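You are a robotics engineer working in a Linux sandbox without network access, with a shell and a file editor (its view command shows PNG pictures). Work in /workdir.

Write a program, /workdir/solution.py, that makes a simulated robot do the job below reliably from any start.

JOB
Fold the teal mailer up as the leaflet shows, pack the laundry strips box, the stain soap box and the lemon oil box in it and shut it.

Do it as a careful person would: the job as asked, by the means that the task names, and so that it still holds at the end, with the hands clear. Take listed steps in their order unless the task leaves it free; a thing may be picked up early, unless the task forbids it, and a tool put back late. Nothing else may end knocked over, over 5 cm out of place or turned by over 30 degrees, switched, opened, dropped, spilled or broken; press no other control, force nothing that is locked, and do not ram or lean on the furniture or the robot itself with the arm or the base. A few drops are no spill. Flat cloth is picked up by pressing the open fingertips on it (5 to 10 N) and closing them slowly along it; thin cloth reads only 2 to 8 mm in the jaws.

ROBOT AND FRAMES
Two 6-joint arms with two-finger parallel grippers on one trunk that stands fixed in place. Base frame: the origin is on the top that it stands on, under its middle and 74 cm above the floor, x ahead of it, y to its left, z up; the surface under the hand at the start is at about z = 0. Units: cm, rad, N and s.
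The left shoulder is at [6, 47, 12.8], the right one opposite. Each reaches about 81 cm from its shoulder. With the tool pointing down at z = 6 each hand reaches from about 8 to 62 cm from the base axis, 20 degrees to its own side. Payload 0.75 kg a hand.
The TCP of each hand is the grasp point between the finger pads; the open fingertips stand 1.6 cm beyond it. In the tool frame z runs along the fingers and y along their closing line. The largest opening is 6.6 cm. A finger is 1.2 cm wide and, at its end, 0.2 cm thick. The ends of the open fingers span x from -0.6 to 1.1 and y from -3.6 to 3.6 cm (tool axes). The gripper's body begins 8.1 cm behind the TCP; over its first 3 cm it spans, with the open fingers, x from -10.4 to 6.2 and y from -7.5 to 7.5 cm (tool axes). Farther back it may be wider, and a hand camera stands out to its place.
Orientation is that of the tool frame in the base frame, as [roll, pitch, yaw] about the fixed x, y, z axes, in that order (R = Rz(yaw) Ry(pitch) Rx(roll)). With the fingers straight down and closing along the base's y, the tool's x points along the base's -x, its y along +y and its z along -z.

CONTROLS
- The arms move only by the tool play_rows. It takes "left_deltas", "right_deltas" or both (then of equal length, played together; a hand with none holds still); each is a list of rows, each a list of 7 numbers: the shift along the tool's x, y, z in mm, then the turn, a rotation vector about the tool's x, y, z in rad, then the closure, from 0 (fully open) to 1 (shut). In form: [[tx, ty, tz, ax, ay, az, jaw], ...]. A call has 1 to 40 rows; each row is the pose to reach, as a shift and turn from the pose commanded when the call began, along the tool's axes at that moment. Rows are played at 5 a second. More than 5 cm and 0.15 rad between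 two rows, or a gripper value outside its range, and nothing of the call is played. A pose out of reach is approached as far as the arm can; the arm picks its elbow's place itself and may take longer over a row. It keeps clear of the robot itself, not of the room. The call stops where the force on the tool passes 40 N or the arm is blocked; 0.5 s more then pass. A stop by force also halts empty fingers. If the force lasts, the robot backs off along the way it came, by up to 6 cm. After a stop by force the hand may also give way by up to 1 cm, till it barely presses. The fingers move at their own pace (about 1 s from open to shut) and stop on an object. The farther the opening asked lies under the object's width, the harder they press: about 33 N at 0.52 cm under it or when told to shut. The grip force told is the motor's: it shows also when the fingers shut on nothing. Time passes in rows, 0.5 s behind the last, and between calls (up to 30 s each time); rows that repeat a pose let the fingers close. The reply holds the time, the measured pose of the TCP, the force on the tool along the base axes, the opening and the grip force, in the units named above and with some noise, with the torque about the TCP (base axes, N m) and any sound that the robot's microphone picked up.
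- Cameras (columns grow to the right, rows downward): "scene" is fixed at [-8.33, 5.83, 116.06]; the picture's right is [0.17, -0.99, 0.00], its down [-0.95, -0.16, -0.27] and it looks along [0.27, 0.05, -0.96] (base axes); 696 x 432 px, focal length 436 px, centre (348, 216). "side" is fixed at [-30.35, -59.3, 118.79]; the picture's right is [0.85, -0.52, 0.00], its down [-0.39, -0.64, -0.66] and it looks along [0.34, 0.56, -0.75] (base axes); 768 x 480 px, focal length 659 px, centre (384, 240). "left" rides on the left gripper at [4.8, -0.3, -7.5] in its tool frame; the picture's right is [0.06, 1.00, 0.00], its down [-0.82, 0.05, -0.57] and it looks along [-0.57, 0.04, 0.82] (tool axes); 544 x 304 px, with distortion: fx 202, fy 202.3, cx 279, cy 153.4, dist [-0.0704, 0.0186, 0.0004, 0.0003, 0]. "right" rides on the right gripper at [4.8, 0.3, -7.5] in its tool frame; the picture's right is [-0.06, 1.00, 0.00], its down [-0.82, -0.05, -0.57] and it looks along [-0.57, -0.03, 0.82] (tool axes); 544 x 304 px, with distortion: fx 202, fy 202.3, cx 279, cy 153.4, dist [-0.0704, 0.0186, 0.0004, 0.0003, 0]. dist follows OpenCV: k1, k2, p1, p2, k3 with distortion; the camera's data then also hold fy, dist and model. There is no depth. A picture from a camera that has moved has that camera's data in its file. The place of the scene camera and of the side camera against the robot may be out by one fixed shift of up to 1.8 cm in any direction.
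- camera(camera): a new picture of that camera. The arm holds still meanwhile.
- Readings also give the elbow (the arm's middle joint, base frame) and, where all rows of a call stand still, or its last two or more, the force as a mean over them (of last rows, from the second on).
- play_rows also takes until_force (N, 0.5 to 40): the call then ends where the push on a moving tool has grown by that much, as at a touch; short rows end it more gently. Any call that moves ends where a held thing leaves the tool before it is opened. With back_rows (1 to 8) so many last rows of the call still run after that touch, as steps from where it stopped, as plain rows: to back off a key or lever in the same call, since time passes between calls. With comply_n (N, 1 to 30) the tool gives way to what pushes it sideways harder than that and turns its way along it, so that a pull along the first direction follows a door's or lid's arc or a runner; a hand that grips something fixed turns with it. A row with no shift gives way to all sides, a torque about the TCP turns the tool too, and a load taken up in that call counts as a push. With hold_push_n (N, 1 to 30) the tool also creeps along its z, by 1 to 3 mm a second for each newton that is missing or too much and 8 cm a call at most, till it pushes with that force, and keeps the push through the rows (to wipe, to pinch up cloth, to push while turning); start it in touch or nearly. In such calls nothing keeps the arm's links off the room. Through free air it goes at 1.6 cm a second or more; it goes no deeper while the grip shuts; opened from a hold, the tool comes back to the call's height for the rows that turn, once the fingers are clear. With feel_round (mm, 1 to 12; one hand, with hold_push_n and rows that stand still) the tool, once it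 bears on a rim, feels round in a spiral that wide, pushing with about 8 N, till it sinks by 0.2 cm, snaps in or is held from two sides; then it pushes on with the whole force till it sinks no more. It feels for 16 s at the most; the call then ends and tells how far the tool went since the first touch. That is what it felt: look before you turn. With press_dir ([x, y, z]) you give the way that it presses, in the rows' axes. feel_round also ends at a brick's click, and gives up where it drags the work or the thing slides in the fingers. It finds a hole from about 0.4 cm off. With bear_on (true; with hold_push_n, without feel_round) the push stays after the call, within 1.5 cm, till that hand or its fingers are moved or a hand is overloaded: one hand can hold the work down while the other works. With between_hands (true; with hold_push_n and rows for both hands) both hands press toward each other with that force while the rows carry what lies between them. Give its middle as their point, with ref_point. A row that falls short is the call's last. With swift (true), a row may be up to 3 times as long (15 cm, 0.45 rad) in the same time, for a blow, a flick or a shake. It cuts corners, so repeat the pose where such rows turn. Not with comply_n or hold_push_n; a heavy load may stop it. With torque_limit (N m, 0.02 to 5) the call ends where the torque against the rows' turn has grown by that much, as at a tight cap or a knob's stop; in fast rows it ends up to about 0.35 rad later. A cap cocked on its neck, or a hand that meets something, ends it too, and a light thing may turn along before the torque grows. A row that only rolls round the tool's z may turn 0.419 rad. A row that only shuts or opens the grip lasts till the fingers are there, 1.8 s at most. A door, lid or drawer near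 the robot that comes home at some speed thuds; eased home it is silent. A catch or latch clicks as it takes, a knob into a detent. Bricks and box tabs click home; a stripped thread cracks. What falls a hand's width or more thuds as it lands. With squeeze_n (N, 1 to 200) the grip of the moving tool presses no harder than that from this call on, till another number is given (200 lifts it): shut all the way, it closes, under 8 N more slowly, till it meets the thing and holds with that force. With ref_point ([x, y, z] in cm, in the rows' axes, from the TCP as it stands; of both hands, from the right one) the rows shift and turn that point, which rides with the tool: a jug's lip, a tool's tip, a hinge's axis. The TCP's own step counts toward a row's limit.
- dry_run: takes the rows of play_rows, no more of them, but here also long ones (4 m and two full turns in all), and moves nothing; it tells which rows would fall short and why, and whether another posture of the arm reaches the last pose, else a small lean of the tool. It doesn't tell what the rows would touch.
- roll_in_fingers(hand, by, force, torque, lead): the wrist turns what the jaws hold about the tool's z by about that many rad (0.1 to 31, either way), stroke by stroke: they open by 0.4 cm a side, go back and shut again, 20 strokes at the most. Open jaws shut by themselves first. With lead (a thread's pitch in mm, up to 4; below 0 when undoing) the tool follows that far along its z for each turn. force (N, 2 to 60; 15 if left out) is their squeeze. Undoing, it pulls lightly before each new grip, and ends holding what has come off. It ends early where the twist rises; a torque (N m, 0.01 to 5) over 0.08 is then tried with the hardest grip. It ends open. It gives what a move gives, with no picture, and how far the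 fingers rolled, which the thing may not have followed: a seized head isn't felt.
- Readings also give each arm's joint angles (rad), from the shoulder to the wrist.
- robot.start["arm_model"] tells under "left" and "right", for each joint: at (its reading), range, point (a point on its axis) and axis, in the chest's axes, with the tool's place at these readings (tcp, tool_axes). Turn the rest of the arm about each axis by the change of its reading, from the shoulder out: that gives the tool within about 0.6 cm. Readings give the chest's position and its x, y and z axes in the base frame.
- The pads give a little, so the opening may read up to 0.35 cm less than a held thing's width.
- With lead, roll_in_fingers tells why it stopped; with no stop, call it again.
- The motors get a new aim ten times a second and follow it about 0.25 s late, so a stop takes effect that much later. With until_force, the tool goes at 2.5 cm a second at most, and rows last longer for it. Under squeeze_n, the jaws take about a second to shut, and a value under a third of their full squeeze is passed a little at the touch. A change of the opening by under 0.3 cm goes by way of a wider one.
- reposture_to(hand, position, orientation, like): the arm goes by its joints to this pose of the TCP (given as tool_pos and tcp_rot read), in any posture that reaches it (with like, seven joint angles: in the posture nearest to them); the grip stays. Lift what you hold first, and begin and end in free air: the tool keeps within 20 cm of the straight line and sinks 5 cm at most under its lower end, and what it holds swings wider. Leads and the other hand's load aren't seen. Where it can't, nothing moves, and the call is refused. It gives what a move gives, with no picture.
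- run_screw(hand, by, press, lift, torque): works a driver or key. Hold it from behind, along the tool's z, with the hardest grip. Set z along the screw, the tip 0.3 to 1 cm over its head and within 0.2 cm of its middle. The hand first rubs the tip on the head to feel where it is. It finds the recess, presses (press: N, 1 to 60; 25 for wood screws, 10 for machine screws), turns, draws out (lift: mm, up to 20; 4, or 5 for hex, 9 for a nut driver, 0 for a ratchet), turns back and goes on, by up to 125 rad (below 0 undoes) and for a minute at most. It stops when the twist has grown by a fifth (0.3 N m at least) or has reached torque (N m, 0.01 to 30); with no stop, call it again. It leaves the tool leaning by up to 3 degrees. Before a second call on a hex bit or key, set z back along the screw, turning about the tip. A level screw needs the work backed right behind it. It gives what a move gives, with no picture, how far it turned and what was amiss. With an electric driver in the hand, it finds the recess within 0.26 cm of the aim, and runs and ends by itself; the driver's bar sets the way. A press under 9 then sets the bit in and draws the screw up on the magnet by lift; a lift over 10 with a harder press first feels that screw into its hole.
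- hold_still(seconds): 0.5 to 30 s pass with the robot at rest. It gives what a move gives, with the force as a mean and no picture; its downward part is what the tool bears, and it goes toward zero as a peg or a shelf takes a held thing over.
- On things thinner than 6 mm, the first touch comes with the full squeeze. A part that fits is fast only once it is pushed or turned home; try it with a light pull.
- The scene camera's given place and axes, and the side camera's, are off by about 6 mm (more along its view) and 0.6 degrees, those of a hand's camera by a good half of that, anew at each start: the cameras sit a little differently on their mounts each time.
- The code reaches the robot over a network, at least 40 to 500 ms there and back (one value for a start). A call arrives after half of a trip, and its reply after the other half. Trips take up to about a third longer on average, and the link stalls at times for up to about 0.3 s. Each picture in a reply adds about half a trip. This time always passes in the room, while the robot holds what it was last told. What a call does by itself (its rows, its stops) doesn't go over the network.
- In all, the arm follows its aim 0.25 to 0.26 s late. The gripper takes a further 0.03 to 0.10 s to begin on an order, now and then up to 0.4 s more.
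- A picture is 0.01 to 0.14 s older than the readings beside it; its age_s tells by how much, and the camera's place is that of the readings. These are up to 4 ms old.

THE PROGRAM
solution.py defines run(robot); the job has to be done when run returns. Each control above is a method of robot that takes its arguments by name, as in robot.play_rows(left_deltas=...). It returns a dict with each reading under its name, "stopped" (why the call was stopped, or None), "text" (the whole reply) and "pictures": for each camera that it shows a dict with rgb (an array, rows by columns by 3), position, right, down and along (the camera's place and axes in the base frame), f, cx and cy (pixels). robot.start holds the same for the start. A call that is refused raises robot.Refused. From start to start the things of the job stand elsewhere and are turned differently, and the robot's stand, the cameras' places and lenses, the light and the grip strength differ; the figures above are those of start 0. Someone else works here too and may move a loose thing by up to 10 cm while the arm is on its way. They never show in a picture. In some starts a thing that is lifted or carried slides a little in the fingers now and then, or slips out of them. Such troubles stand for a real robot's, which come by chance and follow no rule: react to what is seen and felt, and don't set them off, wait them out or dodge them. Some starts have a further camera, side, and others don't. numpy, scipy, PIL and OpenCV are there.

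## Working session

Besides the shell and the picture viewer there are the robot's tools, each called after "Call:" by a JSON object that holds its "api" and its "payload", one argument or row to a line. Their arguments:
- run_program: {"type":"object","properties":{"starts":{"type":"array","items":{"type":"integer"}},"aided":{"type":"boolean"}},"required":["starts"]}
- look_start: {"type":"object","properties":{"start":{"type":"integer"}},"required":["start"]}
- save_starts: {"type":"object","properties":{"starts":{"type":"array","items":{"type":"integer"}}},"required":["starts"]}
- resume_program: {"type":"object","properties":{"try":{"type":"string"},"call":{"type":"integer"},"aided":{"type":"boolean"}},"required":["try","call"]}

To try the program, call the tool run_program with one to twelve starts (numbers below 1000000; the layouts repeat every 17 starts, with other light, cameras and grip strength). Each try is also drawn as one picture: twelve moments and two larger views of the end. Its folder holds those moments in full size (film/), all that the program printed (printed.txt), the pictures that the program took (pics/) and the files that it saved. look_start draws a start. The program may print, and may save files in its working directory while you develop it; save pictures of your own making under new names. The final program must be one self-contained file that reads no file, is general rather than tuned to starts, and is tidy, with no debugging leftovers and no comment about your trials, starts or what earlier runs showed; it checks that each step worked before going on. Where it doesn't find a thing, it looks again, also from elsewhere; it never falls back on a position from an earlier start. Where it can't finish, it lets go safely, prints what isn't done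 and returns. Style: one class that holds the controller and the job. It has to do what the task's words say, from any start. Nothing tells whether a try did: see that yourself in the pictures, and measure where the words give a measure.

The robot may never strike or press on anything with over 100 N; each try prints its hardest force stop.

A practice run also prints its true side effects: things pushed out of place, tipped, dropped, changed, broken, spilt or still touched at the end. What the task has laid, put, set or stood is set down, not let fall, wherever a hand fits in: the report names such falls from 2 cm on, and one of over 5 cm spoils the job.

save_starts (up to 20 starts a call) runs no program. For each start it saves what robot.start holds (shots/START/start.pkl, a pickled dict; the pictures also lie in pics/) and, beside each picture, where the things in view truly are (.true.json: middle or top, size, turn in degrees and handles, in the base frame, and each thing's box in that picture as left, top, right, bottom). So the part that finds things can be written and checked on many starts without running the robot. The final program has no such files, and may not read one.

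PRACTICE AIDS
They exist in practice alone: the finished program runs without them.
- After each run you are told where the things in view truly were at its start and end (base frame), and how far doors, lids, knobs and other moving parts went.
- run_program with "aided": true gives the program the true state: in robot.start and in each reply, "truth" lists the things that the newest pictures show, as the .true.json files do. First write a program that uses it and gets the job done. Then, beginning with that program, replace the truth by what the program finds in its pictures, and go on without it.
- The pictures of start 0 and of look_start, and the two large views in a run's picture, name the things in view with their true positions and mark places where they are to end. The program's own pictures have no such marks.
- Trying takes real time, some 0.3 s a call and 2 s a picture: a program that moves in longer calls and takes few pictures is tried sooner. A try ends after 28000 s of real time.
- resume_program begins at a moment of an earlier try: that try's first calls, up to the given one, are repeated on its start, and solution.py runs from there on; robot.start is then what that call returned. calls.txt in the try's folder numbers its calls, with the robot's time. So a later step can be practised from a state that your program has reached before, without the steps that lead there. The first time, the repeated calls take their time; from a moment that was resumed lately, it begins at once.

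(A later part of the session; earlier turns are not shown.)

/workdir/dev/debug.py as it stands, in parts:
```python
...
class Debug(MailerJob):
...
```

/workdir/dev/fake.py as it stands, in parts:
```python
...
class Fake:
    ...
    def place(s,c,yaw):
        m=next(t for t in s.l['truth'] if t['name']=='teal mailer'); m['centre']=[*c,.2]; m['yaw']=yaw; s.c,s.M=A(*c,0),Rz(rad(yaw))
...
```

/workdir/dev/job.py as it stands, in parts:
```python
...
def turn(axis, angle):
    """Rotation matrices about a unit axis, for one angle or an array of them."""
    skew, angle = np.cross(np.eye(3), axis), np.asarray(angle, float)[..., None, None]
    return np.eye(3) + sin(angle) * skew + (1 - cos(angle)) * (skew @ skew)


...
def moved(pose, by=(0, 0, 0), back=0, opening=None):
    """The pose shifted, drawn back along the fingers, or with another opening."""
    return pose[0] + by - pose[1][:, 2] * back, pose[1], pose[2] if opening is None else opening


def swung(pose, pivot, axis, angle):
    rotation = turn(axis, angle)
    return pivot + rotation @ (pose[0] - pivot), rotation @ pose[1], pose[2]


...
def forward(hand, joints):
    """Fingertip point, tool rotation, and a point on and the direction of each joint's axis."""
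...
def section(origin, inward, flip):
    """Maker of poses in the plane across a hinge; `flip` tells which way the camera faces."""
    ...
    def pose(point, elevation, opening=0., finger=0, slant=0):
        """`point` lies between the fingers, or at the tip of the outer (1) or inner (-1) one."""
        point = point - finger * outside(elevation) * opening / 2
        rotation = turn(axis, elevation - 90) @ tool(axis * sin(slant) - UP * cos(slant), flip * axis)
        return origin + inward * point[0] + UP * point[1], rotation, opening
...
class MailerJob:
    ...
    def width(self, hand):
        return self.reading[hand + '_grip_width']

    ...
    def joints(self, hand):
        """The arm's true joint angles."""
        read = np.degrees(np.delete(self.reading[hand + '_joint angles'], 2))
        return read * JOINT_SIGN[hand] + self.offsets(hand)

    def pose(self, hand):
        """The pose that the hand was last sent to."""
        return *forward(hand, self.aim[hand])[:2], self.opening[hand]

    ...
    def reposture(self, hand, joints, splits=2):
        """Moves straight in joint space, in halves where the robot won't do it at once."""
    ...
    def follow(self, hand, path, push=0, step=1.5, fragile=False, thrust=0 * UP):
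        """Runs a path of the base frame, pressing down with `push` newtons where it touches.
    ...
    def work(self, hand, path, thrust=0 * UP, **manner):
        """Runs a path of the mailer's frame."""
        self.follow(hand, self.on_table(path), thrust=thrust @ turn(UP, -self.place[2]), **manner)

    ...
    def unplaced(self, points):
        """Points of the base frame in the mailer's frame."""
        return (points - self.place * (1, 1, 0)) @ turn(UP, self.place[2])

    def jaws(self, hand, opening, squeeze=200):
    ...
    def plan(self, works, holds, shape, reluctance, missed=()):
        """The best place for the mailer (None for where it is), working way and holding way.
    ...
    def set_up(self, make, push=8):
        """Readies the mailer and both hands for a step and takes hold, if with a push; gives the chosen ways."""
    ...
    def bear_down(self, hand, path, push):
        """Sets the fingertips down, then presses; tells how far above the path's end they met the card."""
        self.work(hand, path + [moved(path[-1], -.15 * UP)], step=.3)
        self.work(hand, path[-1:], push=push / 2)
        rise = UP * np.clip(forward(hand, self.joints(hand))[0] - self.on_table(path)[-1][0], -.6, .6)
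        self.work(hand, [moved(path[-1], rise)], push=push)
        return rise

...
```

```bash
cd /workdir; grep -n "def prising" -A62 tmp/job_073.py; cat src/c_eyes.py | sed -n 1,404p
```

```text
1290:    def prising(self, lean=2.5):
1291-        """Ways to pinch the flat front wall between its edge and its face and to tip it up.
1292-
1293-        The hand leans so that its outer finger reaches down to the table, beside the edge.
1294-        """
1295-        card, ways = self.card(), []
1296-        tree = cKDTree(card)
1297-        for side, u, flip in product(SIDES, (3, -3), SIDES):
1298-            down = section(vec(u, -HALF_V, 0), V, flip)(vec(WIDE / 2 - FRONT_WALL - .3, 2 * MID), 90 - lean, WIDE)
1299-            arc = [swung(down, PANELS['front'][1], U, -angle) for angle in range(0, 56, 11)]
1300-            ways.append(self.way(side, [[moved(down, 9 * UP)], [down], arc], tree))
1301-        return ways, [], card
1302-
1303-    def span_front(self, hand, grip):
1304-        """Pinches the flat front wall with the inner finger close to the crease, where it hinders least.
1305-
1306-        Gives the pose of the pinch and a point on the crease.
1307-        """
1308-        for left in range(4, -1, -1):
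1309-            self.work(hand, [moved(grip, .7 * UP)], step=2)
1310-            grip = moved(grip, self.bear_down(hand, [grip], 14))
1311-            self.jaws(hand, 5, squeeze=15)
1312-            pinched = self.reading[hand + '_gripper_force'] > 7
1313-            edge = self.unplaced(forward(hand, self.joints(hand))[0])[1] - self.width(hand) / 2 - .08
1314-            if pinched and self.width(hand) > (6.15 if left > 1 else 5.7):
1315-                return moved(grip, opening=5.), vec(0, edge + FRONT_WALL, MID)
1316-            self.work(hand, [moved(grip, .6 * UP, opening=5.)])
1317-            self.jaws(hand, WIDE)
1318-            grip = moved(grip, V * (edge + WIDE / 2 - .15 - grip[0][1] if pinched else -.3))
1319-        raise InterruptedError('the front wall was not pinched')
1320-
1321-    def prise_front(self):
1322-        """The flat blank offers no grip until its front wall stands off the table."""
1323-        def step(attempt):
1324-            (hand, (_, (down,), _), *_), = self.set_up(lambda: self.prising((2.5, 2.1, 2.9)[attempt % 3]))
1325-            grip, hinge = self.span_front(hand, down)
1326-            arc = [swung(grip, hinge, U, -angle) for angle in (1, 2, 3, 4.5, *range(6, 56, 3))]
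1327-            self.work(hand, arc, push=14)
1328-            self.work(hand, [moved(pose, .1 * UP) for pose in arc[:11:-1]])
1329-            self.angle['front'] = 20.
1330-            self.jaws(hand, WIDE)
1331-
1332-        self.pursue(step, lambda: self.angle['front'] > 12, self.between('front', 0, 50), tries=10)
1333-
1334-    def swinging(self):
1335-        """Ways to swing the base up over the held lid by its front wall, which creases the back wall."""
1336-        hinge, swings = PANELS['back'][1], np.linspace(0, 130, 24)
1337-        bends = np.interp(swings, (0, 60, 95, 130), (max(self.angle['front'], 46), 20, -10, -30))
1338-        flat = self.card({'back': 0})
1339-        clouds = [flat]
1340-        for swing, bend in zip(swings[::2], bends[::2]):
1341-            moving = self.card({'front': bend}, ['back', 'lid', 'tuck', *product(('wing', 'back ear'), SIDES)])
1342-            clouds.append(hinge + (moving - hinge) @ turn(U, swing))
1343-        shape, tree, ways = np.concatenate(clouds), cKDTree(flat), []
1344-        for side, u, flip, slant in product(SIDES, (2.5, -2.5, 5, -5), SIDES, (0, 15, 30, -15, -30)):
1345-            at = partial(section(vec(u, -HALF_V, 0), V, flip), slant=side * slant)
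1346-            stages, entry = self.scoop(at, self.angle['front'])
1347-            ways.append(self.way(side, stages + [
1348-                [swung(at(on_wall(bend, 4.1), bend), hinge, U, -swing) for swing, bend in zip(swings, bends)],
1349-                [at(on_wall(angle, 4.1), angle) for angle in np.linspace(entry, 128, 18)]], tree,
1350-                abs(slant) / 300 + abs(u) / 25))
1351-        return ways, self.presses([(side, 5 * side, v) for side in SIDES for v in (19, 23)], shape), shape
1352-

    # ------------------------------------------------------------------------------------ pictures

    def shoot(self, camera):
        """A new picture, with the layers that the searches read."""
        picture = self.robot.camera(camera=camera)['pictures'][camera]
        red, green, blue = cv2.split(cv2.GaussianBlur(picture['rgb'].astype(np.float32), (0, 0), .6))
        cyan = (green + blue) / 2 - red
        teal = (cyan - 1.5 * np.maximum(blue - green - 6, 0)) / (green + 12)
        hue = np.log(np.dstack([red + 4, blue + 4]) / (green[..., None] + 4))
        warm = (abs(hue - (.06, -.22)).max(-1) < .13) & (green > 50)
        light = np.median(green[warm]) if warm.any() else 140
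        not_robot = (green > .6 * light) | ((teal < -.08) & (green > 35))
        view = {'camera': camera, 'picture': picture, 'teal': teal, 'cyan': cyan, 'hue': hue, 'warm': warm,
                'light': green / light, 'open': not_robot.astype(np.float32),
                'evidence': np.where(teal > .22, .6, -1. * not_robot),
                'read': self.joints(camera) - self.offsets(camera) if camera in HANDS else None}
        view['stand'] = self.camera_stand(view, self.errors)
        return view

    @staticmethod
    def camera_stand(view, errors):
        """True position and axes of a view's camera, given the robot's errors."""
        picture, camera = view['picture'], view['camera']
        eye, axes = vec(*picture['position']), np.column_stack([picture[k] for k in ('right', 'down', 'along')])
        error = errors[ERRORS_OF[camera]]
        twist = turn(unit(error[-3:]), length(error[-3:]))
        if camera == 'scene':
            return eye + error[:3], twist @ axes
        (read_tip, tip), (read, rotation), _, _ = forward(camera, view['read'] + np.outer((0, 1), error[:6]))
        return tip + rotation @ ((eye - read_tip) @ read + error[6:9]), rotation @ twist @ read.T @ axes

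    @staticmethod
    def pixels(view, points, stand=None):
        """Column and row at which points of the base frame show; far off the picture if they don't."""
        picture, (eye, axes) = view['picture'], stand or view['stand']
        x, y, depth = np.moveaxis((points - eye) @ axes, -1, 0)
        x, y = x / np.maximum(depth, .1), y / np.maximum(depth, .1)
        k1, k2, p1, p2, _ = picture.get('dist', np.zeros(5))
        square = np.minimum(x * x + y * y, 4)
        scale = 1 + k1 * square + k2 * square ** 2
        column = picture['f'] * (x * scale + 2 * p1 * x * y + p2 * (square + 2 * x * x))
        row = picture.get('fy', picture['f']) * (y * scale + 2 * p2 * x * y + p1 * (square + 2 * y * y))
        pixels = np.stack([column + picture['cx'] - .5, row + picture['cy'] - .5], -1)
        return np.where(((depth > 1) & (square < 4))[..., None], pixels, -999.)

    @staticmethod
    def sample(layer, pixels, order=1):
        """Values of a picture's layer; 0 off the picture."""
        return ndimage.map_coordinates(layer, [pixels[..., 1], pixels[..., 0]], order=order, output=float)

    # ------------------------------------------------------------------ finding the mailer in them

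    def locate(self, views, span, span_yaw, unsure=()):
        """Coarse search round the present place; tells which share of the model then lies on teal."""
        loose = []
        for name in HINGES:
            if name in unsure or PANELS[name][0] in loose:
                loose.append(name)
        points = self.random.permutation(self.card(without=loose))

        def evidence(places, count):
            return np.concatenate([self.sample(view['evidence'], self.pixels(view, placed(points[:count], places)), 0)
                                   for view in views], -1)

        shifts = np.arange(-span, span + 1, 2)
        places = self.place + vec(*product(shifts, shifts, np.arange(-span_yaw, span_yaw + 1, 6)))
        for count, keep, step in ((80, 150, 1), (200, 12, .5), (400, 3, .25), (400, 1, 0)):
            scores = np.concatenate([evidence(part, count).mean(-1)
                                     for part in np.array_split(places, len(places) // 4000 + 1)])
            scores -= .02 * np.tanh(length((places - self.place) * (1, 1, .3)) / 3)
            best = places[np.argsort(-scores)[:keep]]
            places = (best[:, None] + step * vec(*product((-1, 0, 1), (-1, 0, 1), (-3, 0, 3)))).reshape(-1, 3)
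        self.place = best[0]
        seen = evidence(self.place, 400)
        return (seen > 0).sum() / max((seen != 0).sum(), 120)

    def expected_edges(self, view, frames):
        """Edges of the model that this view should show.

        They are steps from teal to the background, or lines: brown cut edges with teal behind them.
        Gives their points on the flat blank, panels, which are lines, pixels and outward directions.
        """
        eye = self.unplaced(view['stand'][0])
        points, rotations = folded(frames, EDGE, EDGE_PANEL), frames[0][EDGE_PANEL]
        outward, sight = apply(rotations, EDGE_NORMAL), unit(points - eye)
        facing, tangent = dot(sight, rotations[..., 2]), np.cross(outward, rotations[..., 2])
        across = unit(np.cross(tangent, sight))
        across *= np.where(dot(across, outward) < 0, -1, 1)[:, None]
        probes = np.r_[points - .5 * outward, points + .55 * across, points + across]
        inner, *beyond = card_distance(frames, eye, probes).reshape(3, -1)
        visible = inner > length(points - .5 * outward - eye) - .2
        step = visible & np.isinf(beyond).all(0) & (abs(facing) > .2)
        line = (visible & EDGE_IS_CUT & (dot(sight, outward) < -.4) & np.isfinite(beyond).all(0)
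                & (np.min(beyond, 0) > length(points - eye) + 1))
        chosen = step | line
        flat = (EDGE - np.outer(step * np.sign(facing) * MID, UP))[chosen]
        points = folded(frames, flat, EDGE_PANEL[chosen])
        pixel, onward, aside = self.pixels(view, placed(
            points + .05 * np.stack([0 * points, tangent[chosen], across[chosen]]), self.place))
        normal = unit((onward - pixel)[:, ::-1] * (1, -1))
        normal *= np.sign(dot(normal, aside - pixel))[:, None]
        return flat, EDGE_PANEL[chosen], line[chosen], pixel, normal

    def support(self, views, probes, angles):
        """How well the views bear out a mailer with these hinge angles: its edges, and teal behind the probes."""
        frames, total = panel_frames({**self.angle, **angles}), 0
        for view in views:
            covered = np.isfinite(card_distance(frames, self.unplaced(view['stand'][0]), self.unplaced(probes)))
            total += .15 * self.sample(view['evidence'], self.pixels(view, probes[covered]), 0).sum()
            _, _, line, pixel, normal = self.expected_edges(view, frames)
            profile = pixel + vec(-2.5, -1, 0, 1, 2.5)[:, None, None] * normal
            teal, clear = self.sample(view['teal'], profile), self.sample(view['open'], profile)
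            dip = 2 * (np.minimum(teal[0], teal[4]) - teal[1:4].min(0))
            drop = (teal[0] - teal[4]) * clear[4]
            on_card = teal[0] > .22
            hidden = np.where(on_card, (teal[4] < .22) & (clear[4] < .5), clear[0] < .5)
            total += np.where(on_card, np.clip(np.where(line, dip, drop), 0, .35) - .08, -.3)[~hidden].sum()
        return total

    def match_edges(self, view, frames, reach):
        """The expected edges that are found within `reach` cm, with where they truly are."""
        flat, panels, line, pixel, normal = self.expected_edges(view, frames)
        scale = view['picture']['f'] / length(placed(folded(frames, flat, panels), self.place) - view['stand'][0])
        limit = np.clip(reach * scale, 2, 30)[:, None]
        offsets = np.arange(-3, 2 * limit.max(initial=2) + 3.6, .5) - np.ceil(limit.max(initial=2))
        profile = pixel[:, None] + offsets[:, None] * normal[:, None]
        teal, cyan, clear = (np.lib.stride_tricks.sliding_window_view(self.sample(view[layer], profile), 13, 1)
                             for layer in ('teal', 'cyan', 'open'))
        middle = offsets[6:-6]
        drop = (teal[..., 5] - teal[..., 7]) * (teal[..., 12] < .12) * (clear[..., 12] > .9)
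        dip = (np.minimum(teal[..., 0], teal[..., 12]) - teal[..., 6]) * (teal[..., 12] > .28)
        strength = np.where(line[:, None], dip - .03, drop) * (teal[..., 0] > .28) * (abs(middle) <= limit)
        rows, best = np.arange(len(flat)), np.argmax(strength * (1 - .4 * abs(middle) / limit), 1)
        teal, cyan = teal[rows, best], cyan[rows, best]
        share = np.clip((cyan - cyan[:, 12:]) / np.maximum(cyan[:, :1] - cyan[:, 12:], 1), 0, 1)
        depth = np.maximum(np.minimum(teal[:, :1], teal[:, 12:]) - teal, 1e-6)
        fine = np.where(line, depth @ np.linspace(-3, 3, 13) / depth.sum(1), .5 * share[:, 1:12].sum(1) - 2.75)
        found = strength[rows, best] > .04
        matches = (flat, panels, pixel + (middle[best] + fine)[:, None] * normal,
                   normal / np.hypot(.6, .1 * scale)[:, None])
        return [part[found] for part in matches]

    def fit(self, views, reaches=(1.2, .7, .5), learn=False, loose=True):
        """Fits the model's edges to the views: its place and hinges, or its place and the robot's errors."""
        self.angle.update(self.known)
        state = prior = np.r_[self.place, self.errors if learn else list(self.angle.values())]
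        firmness = np.diag(np.r_[.05, .05, .005, np.full(len(state) - 3, 5. ** -2 if loose else 1e4)])
        if learn:
            firmness[3:, 3:] = self.certainty
        for hinge in () if learn else self.known:
            firmness[(3 + HINGES.index(hinge),) * 2] = 1e4

        def misfit(values):
            frames = panel_frames(self.angle if learn else dict(zip(HINGES, values[3:])))
            return np.concatenate([
                dot(self.pixels(view, placed(folded(frames, flat, panels), values[:3]),
                                self.camera_stand(view, values[3:]) if learn else None) - pixel, normal)
                for view, (flat, panels, pixel, normal) in zip(views, matches)])

        for reach in reaches:
            matches = [self.match_edges(view, panel_frames(self.angle), reach) for view in views]
            start, base = state, misfit(state)
            slopes = np.column_stack([(misfit(state + nudge) - base) / .01 for nudge in .01 * np.eye(len(state))])
            slopes[abs(slopes).max(1) > 500] = 0
            for _ in range(8):
                residual = base + slopes @ (state - start)
                weighted = slopes.T / 6 / (1 + (residual / max(1, 1.5 * reach)) ** 2)
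                information = weighted @ slopes + firmness
                state = state - np.linalg.solve(information, weighted @ residual + firmness @ (state - prior))
            self.place = state[:3]
            if learn:
                self.errors = state[3:]
                for view in views:
                    view['stand'] = self.camera_stand(view, self.errors)
            else:
                self.angle = dict(zip(HINGES, state[3:]))
        if learn:
            self.certainty = np.linalg.inv(np.linalg.inv(information)[3:, 3:])
        return len(residual), np.median(abs(residual)) if len(residual) else np.inf

    def track(self, views, unsure=()):
        """Updates the model. `unsure` holds lists of options for the hinges that may have moved."""
        names, place, angle = {name for options in unsure for name in options[0]}, self.place, self.angle
        starts = []
        for span, span_yaw in ((4, 12), (16, 66)):
            self.place = place
            if (self.locate(views, span, span_yaw, names) > .6
                    and all(length((self.place - start) * (1, 1, .25)) > 2.5 for start in starts)):
                starts.append(self.place)
        if not starts:
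            self.place = place
            raise InterruptedError('the mailer is not to be seen')
        cards = [self.card()] + [self.card(angles) for options in unsure for angles in options[::5]]
        probes = self.random.choice(np.concatenate(placed(np.concatenate(cards), np.array(starts))), 1000)
        probes += self.random.normal(0, 2.5, probes.shape)
        results = []
        for self.place in starts:
            self.angle = dict(angle)
            for _ in range(2 if unsure else 0):
                for options in unsure:
                    self.angle.update(max(options, key=partial(self.support, views, probes)))
                self.fit(views, (1.2, .7))
            self.fit(views)
            results.append((self.support(views, probes, {}), self.place, self.angle))
        _, self.place, self.angle = max(results, key=lambda result: result[0])

    @staticmethod
    def between(hinge, low, high):
        """Options for one hinge, in steps that move its far edge by a few pixels."""
        return [{hinge: angle} for angle in np.arange(low, high, 1.5 if hinge in ('back', 'lid') else 3.5)]

    def viewpoints(self, hand, target, distances=(34, 41), elevations=(40, 50, 62), rolls=(0, -45, 45), coming=()):
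        """Reachable, safe postures from which the hand's camera sees the target, and their settings."""
        settings = vec(*product(range(0, 360, 15), elevations, distances, rolls))
        toward = np.array([slope(azimuth, elevation) for azimuth, elevation, _, _ in settings])
        rotations = np.array([tool(-out, -UP) @ turn(UP, roll) @ tool(SIGHT, U).T
                              for out, roll in zip(toward, settings[:, 3])])
        tips = target + toward * settings[:, 2:3] - rotations @ CAMERA_AT
        joints, slack = inverse(hand, tips[:, None], rotations[:, None])
        joints, slack = joints[0, :, 0], slack[0, :, 0]
        gaps = self.clearance(hand, WIDE, coming)(joints)
        worth = np.minimum(slack / 10, gaps / 4)
        good = worth >= min(1, worth.max() - .2)
        return joints[good], settings[good]

    def park(self, hand, coming=()):
        """Puts the hand where it hides little of the mailer and sees the inside of the wall that matters."""
        if (hand in self.watching and length((self.watching[hand] - self.place) * (1, 1, .2)) < 5
                and self.clearance(hand, WIDE, coming)(self.aim[hand]) > 2):
            return
        card = placed(self.card(), self.place)
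        target = (card.mean(0) + self.place * (1, 1, 0)) / 2
        joints, settings = self.viewpoints(hand, target, coming=coming)
        azimuth, elevation, distance, roll = settings.T
        wall = 'back' if self.latched else 'front'
        eyes = self.unplaced(target + slope(azimuth, elevation).T * distance[:, None])
        facing = unit(eyes - PANELS[wall][1]) @ panel_frames(self.angle)[0][NAMES.index(wall), :, 2]
        rays = arm_spheres(hand, joints, WIDE) - self.scene_eye
        shadows = self.scene_eye - rays * self.scene_eye[2] / rays[..., 2:]
        hiding = (cKDTree(card[:, :2]).query(shadows[..., :2])[0] < ARM_RADII).mean(-1)
        cost = ((wrap(azimuth - atan2(*(SHOULDER[hand] - target)[1::-1])) / 50) ** 2 + 2 * hiding
                + 10 * np.maximum(.42 - facing, 0) + abs(elevation - 50) / 20 + distance / 20 + abs(roll) / 60)
        self.transit(hand, joints[np.argmin(cost)], WIDE)
        self.watching[hand] = self.place

    def look(self, *unsure):
        """Parks the free hands and measures the mailer."""
        for hand in HANDS:
            if hand not in self.engaged:
                self.park(hand)
        self.track([self.shoot(camera) for camera in ('scene', *HANDS)], unsure)

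    def look_again(self, *unsure):
        """Looks after a mishap, from other places too if the mailer doesn't show."""
        for attempt in range(4):
            try:
                if attempt:
                    hand = HANDS[attempt % 2]
                    self.transit(hand, self.random.choice(self.viewpoints(hand, self.place * (1, 1, 0), (45,))[0]))
                    self.track([self.shoot(camera) for camera in ('scene', *HANDS)], unsure)
                return self.look(*unsure)
            except self.snags as snag:
                print(f'Looking again: {snag}')
        raise RuntimeError('the mailer is lost from sight')

    def glance(self):
        """Measures the mailer from where the hands are; it must still be about where it was."""
        before = self.place
        self.track([self.shoot(camera) for camera in ('scene', *HANDS)])
        if length((self.place - before) * (1, 1, .25)) > 2.5:
            raise InterruptedError('the mailer has moved')

    # ---------------------------------------------------------------- taking stock at the beginning

    def find_blank(self):
        """Finds the flat blank, from other postures of the arms too if they hide it."""
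        for swing in (0, 25, -25):
            for hand in HANDS if swing else ():
                self.reposture(hand, self.aim[hand] + vec(swing * np.sign(SHOULDER[hand][1]), -8, 0, 0, 0, 0))
            view, guesses = self.shoot('scene'), []
            for yaw in range(-180, 180, 60):
                self.place = vec(10, 0, yaw)
                self.locate([view], 44, 30)
                guesses.append((self.fit([view], (1.5, .8), loose=False)[0], tuple(self.place)))
            matches, self.place = max(guesses)[0], vec(*max(guesses)[1])
            if matches > 80:
                return view
        raise RuntimeError('the mailer was not found')

    def tour(self, hand, count):
        """Views of the blank from this hand, in postures as unlike as can be, and one with the hand parked."""
        target, views = placed(vec(0, 4, 0)[None], self.place)[0], []
        joints, _ = self.viewpoints(hand, target, (30, 38), (45, 60, 78), range(-180, 180, 45))
        chosen = [joints[np.argmin(length(joints - self.aim[hand]))]]
        while len(chosen) < count:
            chosen.append(joints[np.argmax(cdist(joints, chosen, w=(4, 2, 2, 1, 2, .3)).min(1))])
        for move in [*(partial(self.transit, hand, posture, WIDE, 4) for posture in sorted(chosen, key=lambda row: row[5])),
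                     partial(self.park, hand)]:
            try:
                move()
                views.append(self.shoot(hand))
            except self.snags as snag:
                print(f'Leaving out a view: {snag}')
                self.reposture(hand, self.joints(hand))
        return views + [self.shoot('scene')]

    def calibrate(self, count, reaches):
        """Measures the errors of the arms and cameras on the flat blank, seen from many postures."""
        for _ in range(3):
            views, before = [self.shoot('scene')], (self.errors, self.certainty)
            self.locate(views, 12, 30)
            place = self.place
            for hand in HANDS:
                views += self.tour(hand, count)
            self.locate(views[-1:], 12, 30)
            if length((self.place - place) * (1, 1, .3)) < 1.5:
                matches, misfit = self.fit(views, reaches, learn=True)
                if matches > 400 and misfit < .8:
                    self.note_bare_table(views)
                    return
            self.errors, self.certainty = before
        raise RuntimeError('the cameras could not be calibrated on the blank')

    def table_hue(self, view):
        """The table's colour in this view."""
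        ground = vec(*product(6 + self.ahead * np.arange(0, 45, 1.5), np.arange(-40, 40, 1.5), [0]))
        pixels = self.pixels(view, ground)
        columns, rows = np.rint(pixels[self.sample(view['warm'], pixels, 0) > 0]).astype(int).T
        return np.median(view['hue'][rows, columns], axis=0) if len(rows) > 20 else vec(.06, -.21)

    def note_bare_table(self, views):
        """Keeps for each view where it shows nothing but the table and the flat blank."""
        for view in views:
            hue = cv2.GaussianBlur(view['hue'], (0, 0), 1.2)
            bare = (length(hue - self.table_hue(view)) < .055) & (view['light'] > .4)
            blank = self.pixels(view, placed(CARD, self.place))
            blank = np.int32(blank[blank[:, 0] > -990])
            if len(blank):
                over_blank = cv2.fillConvexPoly(np.zeros(bare.shape, np.uint8), cv2.convexHull(blank), 1) > 0
                bare |= ndimage.binary_dilation((view['teal'] > .22) & over_blank, iterations=4)
            self.survey_views.append((view, ndimage.binary_erosion(bare, iterations=2)))

    def map_room(self, trusted=True):
        """Carves the free space out of the room along the lines of sight to the bare table.

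        An untrusted map rests on one picture; what is black in it, as the arms are, counts as low.
        """
        cells, free = ROOM_POINTS, np.zeros(ROOM_CELLS, bool)
        for view, bare in self.survey_views:
            view['stand'] = self.camera_stand(view, self.errors)
            pixels = self.pixels(view, cells)
            free |= self.sample(bare, pixels, 0) > 0
            if not trusted:
                black = ndimage.binary_dilation((view['light'] < .7) & ~view['warm'], iterations=4)
                free |= (self.sample(black, pixels, 0) > 0) & (cells[..., 2] > 10)
        height = ndimage.median_filter((np.cumsum(free, 2) == 0).sum(2), 3)
        low = self.ahead * (cells[..., 0, 0] - 6) < -8                   # the floor beside the table
        for box in self.boxes.values():
            low |= length(cells[..., 0, :2] - box[:2]) < 11
        solid = np.arange(ROOM_CELLS[2]) < np.where(low, np.minimum(height, 3), height)[..., None]
        solid |= length(cells[..., :2] + MAST_LEAN * np.maximum(cells[..., 2:] - 10, 0)) < 3.5
        for x, y, radius in FEET:
            solid |= (length(cells[..., :2] - (x, y)) < radius) & (cells[..., 2] < 7)
        self.room = CELL * (ndimage.distance_transform_edt(~solid) - ndimage.distance_transform_edt(solid)
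                            + solid - .5)

    # --------------------------------------------------------------------------- finding the boxes

    def box_layer(self, view, name):
        """1 where the picture has the box's colour, -1 where it hasn't."""
        red, blue = np.moveaxis(view['hue'] - self.table_hue(view), -1, 0)
        likeness = {'laundry strips': np.minimum((blue - .33) / .06, (-red - .17) / .06),
                    'lemon oil': np.minimum((-blue - .4) / .15, (view['light'] - .45) / .1),
                    'stain soap': np.minimum.reduce([(blue - red - .1) / .04, (red + .3) / .06,
                                                     (.2 - blue) / .04, (view['light'] - .75) / .15])}
        return np.clip(likeness[name], -1, 1)

    def find_box(self, name, views, centre, span, step, floors):
        """Best match of the box's top within `span` of `centre`: (x, y, yaw, top), and its score."""
        size, layers = BOXES[name].size, [self.box_layer(view, name) for view in views]
        band, half = max(.45, 2 * step), int(8 / step)
        grid = np.stack(np.meshgrid(*[np.arange(-int(span / step) - half, int(span / step) + half + 1) * step] * 2), -1)
        stamp = np.stack(np.meshgrid(*[np.arange(-half, half + 1) * step] * 2), -1)
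        best = -np.inf, None
        for floor in floors:
            points = np.dstack([grid + centre[:2], np.full(grid.shape[:2], floor + size[2])])
            seen = np.float32(np.mean([self.sample(layer, self.pixels(view, points))
                                       for view, layer in zip(views, layers)], axis=0))
            seen[self.ahead * (points[..., 0] - 6) < -13] = -1               # the floor beside the table
            lettering = cv2.getStructuringElement(cv2.MORPH_ELLIPSE, (int(.8 / step) * 2 + 1,) * 2)
            seen = cv2.morphologyEx(seen, cv2.MORPH_CLOSE, lettering)

            def match(yaw):
                beyond = (abs(stamp @ turn(UP, yaw)[:2, :2]) - size[:2] / 2).max(-1)
                inner = np.clip(-beyond / step, 0, 1) * (.15 + np.exp(-(beyond / band) ** 2))
                outer = np.clip(beyond / step, 0, 1) * np.exp(-(beyond / band) ** 2)
                kernel = np.float32(inner / inner.sum() - outer / outer.sum()) / 2
                _, score, _, (column, row) = cv2.minMaxLoc(cv2.matchTemplate(seen, kernel, cv2.TM_CCORR))
                return score, (*points[row + half, column + half, :2], yaw, floor + size[2])

            yaw = max(map(match, range(0, 180, 6)))[1][2]
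            best = max(best, *map(match, yaw + np.arange(-4, 4.1, .5)), key=lambda option: option[0])
        return vec(*best[1]), best[0]
```

```bash
cd /workdir; ls runs | tail -30 | tr '\n' ' '; for r in runs/07[23]_start*; do echo $r $(awk '/== 1 /,/== 2 /' $r/log.txt | grep -c "look ") $(awk '/== 1 /,/== 2 /' $r/log.txt | grep -c "not pinched"); done; awk '/== 1 /,/== 2 /' runs/073_start3/log.txt | cut -c1-150 | head -20
cat > dev/x_pinch.py <<'E'
b.__class__=type('D2',(Debug,),{'plan':lambda s,w,h,sh,r,m=(): Debug.plan(s,w,h,sh,r+1,m),'save':lambda s,n:None})
def prising(lean=2.5):
    card, ways = b.card(), []
    tree = cKDTree(card)
    for side, u, flip in product(SIDES, (3, -3), SIDES):
        down = section(vec(u, -HALF_V, 0), V, flip)(vec(WIDE / 2 - FRONT_WALL - .3, 2 * MID), 90 - lean, WIDE)
        arc = [swung(down, PANELS['front'][1], U, -angle) for angle in range(0, 56, 11)]
        ways.append(b.way(side, [[moved(down, 9 * UP)], [down], arc], tree))
    return ways, [], card
(hand,(_,(down,),arc),*_),=b.set_up(prising)
u=down[0][0]
flip=1 if section(vec(0,0,0),V,1)(vec(0,0),88)[1][:,0]@down[1][:,0]>0 else -1
def F(): return b.T['teal mailer front wall']['now']
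def tp(): m=b.T['teal mailer']; return vec(*m['centre'][:2],m['yaw'])
def st():
    M=turn(UP,b.place[2]); P,R=forward(hand,b.joints(hand))[:2]; e=(P-b.pose(hand)[0])@M; f=vec(*b.reading[hand+'_force'])@M
    r=Rotation.from_matrix(R@b.pose(hand)[1].T).as_rotvec(degrees=True)@M; t=vec(*b.reading[hand+'_wrist_torque'])@M
    return f"[{F():.1f}/{b.T['teal mailer back wall']['now']:.0f} w{b.width(hand):.2f} g{b.reading[hand+'_gripper_force']:.0f} f{f[1]:.0f},{f[2]:.0f} t{t[0]:.2f} r{r[0]:.1f}]"
off=b.place-tp(); gap=.2
for N,squeeze,lean in CFG['trials']:
  try:
    b.place=tp()+off
    grip=section(vec(u,-HALF_V,0),V,flip)(vec(WIDE/2-FRONT_WALL-gap,2*MID),90-lean,WIDE); out=[]
    b.work(hand,[moved(grip,2*UP),moved(grip,.7*UP)],step=2)
    rise=b.bear_down(hand,[grip],N); grip=moved(grip,rise); out.append(st())
    b.jaws(hand,5,squeeze=squeeze); out.append(st())
    edge=b.unplaced(forward(hand,b.joints(hand))[0])[1]-b.width(hand)/2-.08
    hinge=vec(0,edge+FRONT_WALL,MID); grip=moved(grip,opening=5.)
    if b.width(hand)>5.5:
        for A in ((1,2,3,4.5,6),(9,12,15)):
            b.work(hand,[swung(grip,hinge,U,-a) for a in A],push=N); out.append(st())
        b.work(hand,[swung(grip,hinge,U,-a) for a in (10,5,1)],push=N/3)
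    b.work(hand,[moved(grip,.3*UP)]); b.jaws(hand,WIDE); b.work(hand,[moved(grip,2*UP,opening=WIDE)])
    b.log(N,squeeze,lean,f'rise {rise[2]:.2f} edge {edge:.2f}',*out,F())
  except InterruptedError as e: b.log('Error',e); b.reposture(hand,b.joints(hand)); b.jaws(hand,WIDE)
E
cat > dev/cfg.json <<'E'
{"jobs":[{"at":["074_start9",94],"cp":1,"exp":"/workdir/dev/x_pinch.py","trials":[[30,25,2.5],[30,25,1.5],[30,25,3.5],[30,25,0.5],[30,25,4.5],[30,15,2.5],[30,33,2.5],[14,15,2.5],[22,20,2.5],[30,25,2.0],[30,25,3.0]]}]}
E
```

```text
067_start3 068_start1 068_start3 068_start4 068_start5 068_start6 068_start7 069_start5 070_start4 071_start5 072_start5 073_start11 073_start12 073_start14 073_start16 073_start3 073_start4 073_start8 073_start9 074_start11 074_start12 074_start16 074_start4 074_start8 074_start9 075_start9 076_start9 077_start9 078_start9 079_start9 runs/072_start5 0 0
runs/073_start11 13 5
runs/073_start12 10 1
runs/073_start14 1 0
runs/073_start16 0 0
runs/073_start3 2 0
runs/073_start4 0 0
runs/073_start8 0 0
runs/073_start9 11 7
104 == 1 lift the front wall off the table  cpu 15
104   plan [ 33.5   22.5  -86.53] c0.6 left#4/8 m1.9 r1.9
109  glance 22.7,24.2,-87 off 0.6,0.2,-0 
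113    hold l [0.  2.  0.3] [ 0. -0. -1.] w 0.0 F [ 2. -2.  9.]
114   STOP play_rows stopped in row 8 (left hand): the force on the tool passed its limit at 40 N (the readings are from after the  []
114 Starting the step afresh: stopped in row 8 (left hand): the force on the tool passed its limit at 40 N (the readings are from after the stop); the
122 look 27.1,23.8,-96 off 0.6,0.2,-1 
122   plan stay c0.6 left#6/8 m1.8 r0.8
126  glance 27.1,23.9,-96 off 0.6,0.1,-1 
141 look 27.1,23.8,-96 off 0.5,0.2,-1 F=22/23
141 == 2 raise the back wall  cpu 19
```

Call:
{"api": "resume_program", "payload": {
  "try": "074_start9",
  "call": 94,
  "aided": true
}}

```text
start 9: the program ran to its end; ended at 281 s after 110 calls; force stops 2, the hardest at 42 N; side effects: none; picture: runs/080_start9/film.png
truly, at the start (base frame, cm): teal mailer middle [6.6, 21.0, 0.2], turned -85.0 degrees; laundry strips box middle [1.5, -21.1, 1.7], turned 63.0 degrees; teal mailer inside top [7.0, 21.0, 0.3], turned -85.0 degrees; stain soap box middle [9.6, -25.3, 1.8], turned 63.0 degrees; lemon oil box middle [17.1, -29.1, 1.8], turned 63.0 degrees; teal mailer right lid wing middle [27.4, 11.0, 0.2], turned to 0.0 degrees (shut 90.0, open 0.0); teal mailer right back ear middle [17.6, 9.1, 0.2], turned to 0.0 degrees (shut 90.0, open 0.0); teal mailer tuck flap middle [35.6, 23.7, 0.2], turned to -0.0 degrees (shut 90.0, open 0.0); teal mailer lid middle [26.2, 22.8, 0.2], turned to -0.0 degrees (shut 90.0, open 0.0); teal mailer back wall middle [16.5, 21.9, 0.2], turned to -0.0 degrees (shut 90.0, open 0.0); teal mailer right inner wall middle [8.6, -0.5, 0.2], turned to 0.0 degrees (shut 90.0, open 0.0); teal mailer right wall top middle [8.2, 3.3, 0.2], turned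 to 0.0 degrees (shut 90.0, open 0.0); teal mailer right outer wall middle [7.9, 7.2, 0.2], turned to 0.0 degrees (shut 90.0, open 0.0); small black board middle [9.3, -25.1, 0.5], turned 63.0 degrees; teal mailer left lid wing middle [25.2, 34.7, 0.2], turned to 0.0 degrees (shut 90.0, open 0.0); teal mailer right front ear middle [-2.0, 7.3, 0.2], turned to -0.0 degrees (shut 90.0, open 0.0)
truly, at the end (base frame, cm): teal mailer middle [26.7, 13.1, 0.2], turned -84.0 degrees; laundry strips box middle [1.5, -21.1, 1.7], turned 63.0 degrees; teal mailer inside top [27.1, 13.1, 0.3], turned -84.0 degrees; stain soap box middle [9.6, -25.3, 1.8], turned 63.0 degrees; lemon oil box middle [17.1, -29.1, 1.8], turned 63.0 degrees; teal mailer front wall middle [16.9, 12.1, 0.2], turned to -0.0 degrees (shut 90.0, open 0.0); teal mailer right front ear middle [18.3, -0.7, 0.2], turned to 0.7 degrees (shut 90.0, open 0.0); teal mailer right outer wall middle [28.1, -0.8, 0.2], turned to 0.0 degrees (shut 90.0, open 0.0); teal mailer left front ear middle [15.7, 24.9, 0.2], turned to 0.3 degrees (shut 90.0, open 0.0); teal mailer right wall top middle [28.5, -4.6, 0.2], turned to -0.0 degrees (shut 90.0, open 0.0); teal mailer left outer wall middle [25.3, 26.9, 0.2], turned to 0.0 degrees (shut 90.0, open 0.0); teal mailer back wall middle [36.6, 14.1, 0.2], turned to 0.0 degrees (shut 90.0, open 0.0); teal mailer right inner wall middle [28.9, -8.4, 0.2], turned to 0.0 degrees (shut 90.0, open 0.0); teal mailer right back ear middle [37.8, 1.3, 0.2], turned to 0.0 degrees (shut 90.0, open 0.0); teal mailer left wall top middle [24.9, 30.8, 0.2], turned to -0.0 degrees (shut 90.0, open 0.0); teal mailer left back ear middle [35.2, 26.9, 0.2], turned to 0.1 degrees (shut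 90.0, open 0.0)
truly, parts that move: teal mailer right lid wing turns from 90 (shut) to 0 (open) degrees: 0 at the start, 0 to 0 on the way, 0 at the end; teal mailer right back ear turns from 90 (shut) to 0 (open) degrees: 0 at the start, 0 to 0 on the way, 0 at the end; teal mailer tuck flap turns from 90 (shut) to 0 (open) degrees: -0 at the start, -0 to -0 on the way, -0 at the end; teal mailer lid turns from 90 (shut) to 0 (open) degrees: -0 at the start, -0 to -0 on the way, -0 at the end; teal mailer back wall turns from 90 (shut) to 0 (open) degrees: -0 at the start, -0.3 to -0 on the way, 0 at the end; teal mailer right inner wall turns from 90 (shut) to 0 (open) degrees: 0 at the start, 0 to 0 on the way, 0 at the end; teal mailer right wall top turns from 90 (shut) to 0 (open) degrees: 0 at the start, 0 to 0 on the way, -0 at the end; teal mailer right outer wall turns from 90 (shut) to 0 (open) degrees: 0 at the start, 0 to 0.2 on the way, 0 at the end
```

```bash
cd /workdir; cut -c1-260 runs/080_start9/log.txt
```

```text
97 look 27.2,12.5,-82 off -0.3,-0.1,-0 
97   plan stay c1.0 left#4/8 m1.9 r1.9
101  glance 27.2,12.5,-82 off -0.3,-0.1,-0 
112 30 25 2.5 rise -0.13 edge -13.57 [0.1/0 w6.53 g0 f1,35 t-1.16 r-0.0] [0.1/-0 w5.67 g19 f-3,32 t0.29 r0.0] [0.1/-0 w4.94 g0 f-2,28 t0.81 r0.3] [0.1/-0 w4.90 g0 f-3,22 t0.57 r0.1] 0.0
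123 30 25 1.5 rise -0.12 edge -13.36 [0.1/-0 w6.58 g0 f-1,35 t1.13 r0.1] [0.1/-0 w6.28 g22 f-0,32 t0.60 r0.3] [5.8/-0 w6.28 g21 f-2,26 t1.11 r0.6] [0.1/-0 w4.93 g0 f1,22 t0.59 r0.2] 0.0
131 30 25 3.5 rise -0.11 edge -13.61 [0.0/-0 w6.54 g0 f2,26 t-0.79 r-0.2] [0.0/-0 w5.19 g5 f-1,31 t-0.59 r-0.5] -0.0
142 30 25 0.5 rise -0.07 edge -13.38 [0.0/-0 w6.58 g0 f-1,30 t1.02 r0.2] [0.1/-0 w6.39 g23 f-1,32 t0.95 r0.3] [0.1/-0 w4.99 g0 f2,25 t0.73 r0.6] [0.1/-0 w4.96 g0 f1,22 t0.58 r0.8] -0.0
150 30 25 4.5 rise -0.03 edge -13.59 [-0.0/0 w6.56 g0 f1,25 t-0.76 r0.0] [-0.0/0 w5.03 g0 f-2,28 t-0.72 r-0.6] -0.0
161 30 15 2.5 rise -0.24 edge -13.50 [0.0/-0 w6.60 g0 f0,31 t-0.34 r-0.2] [0.1/-0 w6.46 g13 f-2,35 t0.16 r-0.2] [5.1/-0 w6.45 g13 f-1,26 t1.20 r0.6] [13.7/-0 w6.45 g13 f-2,29 t1.19 r0.5] 0.0
165   STOP play_rows stopped in row 1 (left hand): the force on the tool passed its limit at 41 N (the readings are from after the  []
165 Error stopped in row 1 (left hand): the force on the tool passed its limit at 41 N (the readings are from after the stop); the commanded pose is now the measured one
178 14 15 2.5 rise -0.17 edge -13.59 [0.0/-0 w6.58 g0 f0,22 t-0.71 r-0.1] [0.1/-0 w5.86 g13 f-2,23 t0.13 r0.1] [5.8/-0 w5.85 g15 f-2,16 t0.78 r0.2] [0.0/-0 w4.95 g0 f-2,10 t0.29 r-0.2] -0.0
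189 22 20 2.5 rise -0.13 edge -13.64 [0.0/-0 w6.58 g0 f2,26 t-0.63 r-0.1] [0.1/-0 w5.75 g16 f-3,28 t0.53 r0.0] [0.2/-0 w4.91 g0 f-3,24 t0.59 r-0.1] [0.2/-0 w4.89 g0 f-3,18 t0.47 r0.0] 0.0
194   STOP play_rows stopped in row 1 (left hand): the force on the tool passed its limit at 42 N (the readings are from after the  []
194 Error stopped in row 1 (left hand): the force on the tool passed its limit at 42 N (the readings are from after the stop); the commanded pose is now the measured one
204 30 25 3.0 rise -0.17 edge -13.46 [0.1/-0 w6.56 g0 f1,38 t-1.24 r-0.0] [0.0/-0 w5.36 g9 f-2,39 t-0.57 r-0.2] -0.0
204 cpu 3
```

```bash
cd /workdir; python - <<'E'
s=open('dev/x_pinch.py').read()
s=s[:s.index('off=b.place')]+'''off=b.place-tp()
def tq(): return vec(*b.reading[hand+'_wrist_torque'])@turn(UP,b.place[2])@U
for N,squeeze,rise_t,top in CFG['trials']:
  try:
    b.place=tp()+off; out=[]
    at=partial(section(vec(u,-HALF_V,0),V,flip),opening=WIDE,finger=1)
    down=at(vec(-FRONT_WALL-.5,0),85.5)
    b.work(hand,[moved(down,2*UP),moved(down,.7*UP)],step=2)
    rise=b.bear_down(hand,[down],5); p0=tp()
    b.work(hand,[moved(down,rise+V)],push=5,thrust=3*V,step=.2)
    b.work(hand,[moved(down,rise+V)],push=N); out.append(st()); t0=tq(); ts=[]; pushed=(tp()-p0)[:2]@turn(UP,b.place[2])[:2,1]
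    for el in np.arange(86,91,.3):
        grip=moved(at(vec(-FRONT_WALL+.5,0),el),rise)
        b.work(hand,[grip],push=N); ts.append(round(tq()-t0,1))
        if tq()-t0>rise_t: break
    b.jaws(hand,5,squeeze=squeeze); out.append(st())
    edge=b.unplaced(forward(hand,b.joints(hand))[0])[1]-b.width(hand)/2-.08
    hinge=vec(0,edge+FRONT_WALL,MID); grip=moved(grip,opening=5.)
    if b.width(hand)>5.5:
        for A in ((1,2,3,4.5,6),(9,12,15),range(18,36,3),range(36,56,3))[:top]:
            b.work(hand,[swung(grip,hinge,U,-a) for a in A],push=N); out.append(st())
        b.work(hand,[swung(grip,hinge,U,-a) for a in ((10,5,1) if top<3 else (45,36))],push=N/3)
    b.work(hand,[moved(b.pose(hand) if 0 else (grip if top<3 else swung(grip,hinge,U,-36)),.2*UP)]); b.jaws(hand,WIDE); b.follow(hand,[moved(b.pose(hand),back=2)])
    b.log(N,squeeze,rise_t,f'rise {rise[2]:.2f} pushed {pushed:.2f} el {el:.1f}',*ts[-4:],*out,F())
  except InterruptedError as e: b.log('Error',e); b.reposture(hand,b.joints(hand)); b.jaws(hand,WIDE)
'''
open('dev/x_pinch.py','w').write(s)
E
cat > dev/cfg.json <<'E'
{"jobs":[{"at":["074_start9",94],"cp":1,"exp":"/workdir/dev/x_pinch.py","trials":[[22,15,0.8,2],[22,15,1.2,2],[22,15,0.4,2],[22,20,0.8,2],[22,11,0.8,2],[16,15,0.6,2],[16,11,0.6,2],[26,18,0.9,2],[22,15,0.8,4]]}]}
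E
```

```text
(no output)
```

Call:
{"api": "resume_program", "payload": {
  "try": "074_start9",
  "call": 94,
  "aided": true
}}

```text
start 9: the program ran to its end; ended at 368 s after 184 calls; force stops 0; side effects: none; picture: runs/081_start9/film.png
truly, at the start (base frame, cm): teal mailer middle [6.6, 21.0, 0.2], turned -85.0 degrees; laundry strips box middle [1.5, -21.1, 1.7], turned 63.0 degrees; teal mailer inside top [7.0, 21.0, 0.3], turned -85.0 degrees; stain soap box middle [9.6, -25.3, 1.8], turned 63.0 degrees; lemon oil box middle [17.1, -29.1, 1.8], turned 63.0 degrees; teal mailer right lid wing middle [27.4, 11.0, 0.2], turned to 0.0 degrees (shut 90.0, open 0.0); teal mailer right back ear middle [17.6, 9.1, 0.2], turned to 0.0 degrees (shut 90.0, open 0.0); teal mailer tuck flap middle [35.6, 23.7, 0.2], turned to -0.0 degrees (shut 90.0, open 0.0); teal mailer lid middle [26.2, 22.8, 0.2], turned to -0.0 degrees (shut 90.0, open 0.0); teal mailer back wall middle [16.5, 21.9, 0.2], turned to -0.0 degrees (shut 90.0, open 0.0); teal mailer right inner wall middle [8.6, -0.5, 0.2], turned to 0.0 degrees (shut 90.0, open 0.0); teal mailer right wall top middle [8.2, 3.3, 0.2], turned to 0.0 degrees (shut 90.0, open 0.0); teal mailer right outer wall middle [7.9, 7.2, 0.2], turned to 0.0 degrees (shut 90.0, open 0.0); small black board middle [9.3, -25.1, 0.5], turned 63.0 degrees; teal mailer left lid wing middle [25.2, 34.7, 0.2], turned to 0.0 degrees (shut 90.0, open 0.0); teal mailer right front ear middle [-2.0, 7.3, 0.2], turned to -0.0 degrees (shut 90.0, open 0.0)
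truly, at the end (base frame, cm): teal mailer middle [26.4, 12.7, 0.2], turned -83.0 degrees; laundry strips box middle [1.5, -21.1, 1.7], turned 63.0 degrees; teal mailer inside top [26.7, 12.8, 0.3], turned -83.0 degrees; stain soap box middle [9.6, -25.3, 1.8], turned 63.0 degrees; lemon oil box middle [17.1, -29.1, 1.8], turned 63.0 degrees; teal mailer front wall middle [16.7, 11.5, 1.3], turned to 19.1 degrees (shut 90.0, open 0.0); teal mailer right front ear middle [18.4, -1.3, 1.3], turned to 0.3 degrees (shut 90.0, open 0.0); teal mailer right outer wall middle [28.1, -1.1, 0.2], turned to 0.3 degrees (shut 90.0, open 0.0); teal mailer left front ear middle [15.2, 24.3, 1.3], turned to 0.1 degrees (shut 90.0, open 0.0); teal mailer right wall top middle [28.6, -4.9, 0.2], turned to -0.1 degrees (shut 90.0, open 0.0); teal mailer back wall middle [36.2, 13.9, 0.2], turned to -0.0 degrees (shut 90.0, open 0.0); teal mailer left outer wall middle [24.6, 26.5, 0.2], turned to 0.0 degrees (shut 90.0, open 0.0); teal mailer right back ear middle [37.7, 1.1, 0.2], turned to 0.1 degrees (shut 90.0, open 0.0); teal mailer right inner wall middle [29.0, -8.7, 0.2], turned to -0.1 degrees (shut 90.0, open 0.0); teal mailer left wall top middle [24.2, 30.4, 0.2], turned to -0.0 degrees (shut 90.0, open 0.0); teal mailer left back ear middle [34.5, 26.7, 0.2], turned to 0.1 degrees (shut 90.0, open 0.0)
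truly, parts that move: teal mailer right lid wing turns from 90 (shut) to 0 (open) degrees: 0 at the start, 0 to 0 on the way, 0 at the end; teal mailer right back ear turns from 90 (shut) to 0 (open) degrees: 0 at the start, 0 to 0.1 on the way, 0.1 at the end; teal mailer tuck flap turns from 90 (shut) to 0 (open) degrees: -0 at the start, -0 to -0 on the way, -0 at the end; teal mailer lid turns from 90 (shut) to 0 (open) degrees: -0 at the start, -0 to -0 on the way, -0 at the end; teal mailer back wall turns from 90 (shut) to 0 (open) degrees: -0 at the start, -0.1 to -0 on the way, -0 at the end; teal mailer right inner wall turns from 90 (shut) to 0 (open) degrees: 0 at the start, -0.1 to 0 on the way, -0.1 at the end; teal mailer right wall top turns from 90 (shut) to 0 (open) degrees: 0 at the start, -0.1 to 0 on the way, -0.1 at the end; teal mailer right outer wall turns from 90 (shut) to 0 (open) degrees: 0 at the start, 0 to 0.3 on the way, 0.3 at the end
```

```bash
cd /workdir; cut -c1-330 runs/081_start9/log.txt
```

```text
97 look 27.2,12.5,-82 off -0.3,-0.1,-0 
97   plan stay c1.0 left#4/8 m1.9 r1.9
101  glance 27.2,12.5,-82 off -0.3,-0.1,-0 
121 22 15 0.8 rise 0.02 pushed 0.00 el 87.8 -0.1 -0.0 0.4 1.5 [0.1/0 w6.59 g0 f-3,21 t-0.70 r-0.1] [0.2/-0 w6.39 g14 f-4,25 t0.99 r-0.1] [5.8/-0 w6.39 g14 f-4,22 t0.90 r0.2] [14.6/-0 w6.39 g14 f-3,24 t1.09 r0.3] -0.0
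141 22 15 1.2 rise -0.01 pushed 0.00 el 87.8 -0.0 0.2 0.7 1.5 [-0.0/0 w6.58 g1 f-5,22 t-0.77 r-0.4] [0.1/-0 w6.11 g13 f-4,22 t0.90 r-0.1] [5.5/-0 w6.12 g14 f-5,28 t1.23 r0.4] [0.1/-0 w4.85 g0 f-2,20 t0.50 r-0.0] -0.0
159 22 15 0.4 rise -0.00 pushed 0.00 el 87.2 -0.1 -0.1 -0.1 0.4 [-0.0/0 w6.62 g1 f-4,22 t-0.74 r-0.5] [0.0/-0 w6.08 g15 f-4,25 t0.59 r-0.5] [5.3/-0 w6.08 g14 f-4,26 t1.24 r0.1] [0.0/-0 w4.91 g0 f-1,20 t0.41 r-0.3] -0.0
179 22 20 0.8 rise 0.00 pushed 0.00 el 87.8 0.1 0.0 0.7 1.7 [-0.0/-0 w6.59 g0 f-3,22 t-0.79 r-0.4] [0.2/-0 w6.34 g17 f-4,25 t0.96 r-0.2] [5.9/-0 w6.34 g17 f-4,22 t1.00 r0.1] [14.8/-0 w6.34 g15 f-4,24 t1.10 r0.1] -0.0
198 22 11 0.8 rise -0.01 pushed 0.00 el 87.5 0.0 -0.0 0.3 1.5 [-0.0/-0 w6.61 g1 f-3,23 t-0.76 r-0.4] [0.0/-0 w6.19 g8 f-4,26 t0.45 r-0.3] [5.7/-0 w6.19 g9 f-4,24 t1.02 r0.1] [0.0/-0 w4.93 g0 f-1,21 t0.37 r-0.1] -0.0
217 16 15 0.6 rise 0.02 pushed 0.00 el 87.5 -0.0 -0.0 -0.0 1.0 [-0.0/0 w6.59 g0 f-3,18 t-0.64 r-0.3] [0.0/-0 w6.42 g14 f-4,21 t0.18 r-0.3] [5.5/-0 w6.42 g14 f-4,24 t1.03 r0.1] [11.8/-0 w6.43 g15 f-4,17 t0.45 r0.0] 0.0
236 16 11 0.6 rise -0.05 pushed 0.00 el 87.5 -0.0 0.3 0.4 1.5 [0.0/-0 w6.62 g0 f-4,20 t-0.76 r-0.4] [0.1/-0 w6.02 g9 f-4,18 t0.75 r-0.3] [5.6/-0 w6.02 g9 f-4,22 t0.91 r-0.1] [0.1/-0 w4.91 g0 f-2,15 t0.29 r-0.3] -0.0
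256 26 18 0.9 rise 0.02 pushed 0.10 el 87.8 0.1 0.3 0.3 0.9 [-0.0/0 w6.58 g0 f-1,26 t-0.86 r-0.2] [0.0/-0 w6.53 g15 f-3,32 t0.66 r-0.0] [5.9/-0 w6.53 g15 f-3,26 t1.09 r0.1] [14.9/-0 w6.48 g18 f-3,28 t1.14 r0.0] -0.0
278 22 15 0.8 rise 0.07 pushed 0.61 el 87.8 -0.1 -0.2 0.0 1.0 [-0.0/0 w6.56 g0 f-0,18 t-0.56 r-0.2] [0.1/-0 w6.51 g13 f-2,26 t0.87 r-0.0] [5.5/-0 w6.51 g13 f-2,22 t0.99 r0.4] [14.7/-0 w6.51 g14 f-3,22 t1.09 r0.2] [32.4/-0 w6.50 g14 f-3,26 t0.90 r0.3] [53.6/-0 w6.47 g14 f-3,26 t0.54 r0.0] 19.1
278 cpu 3
```

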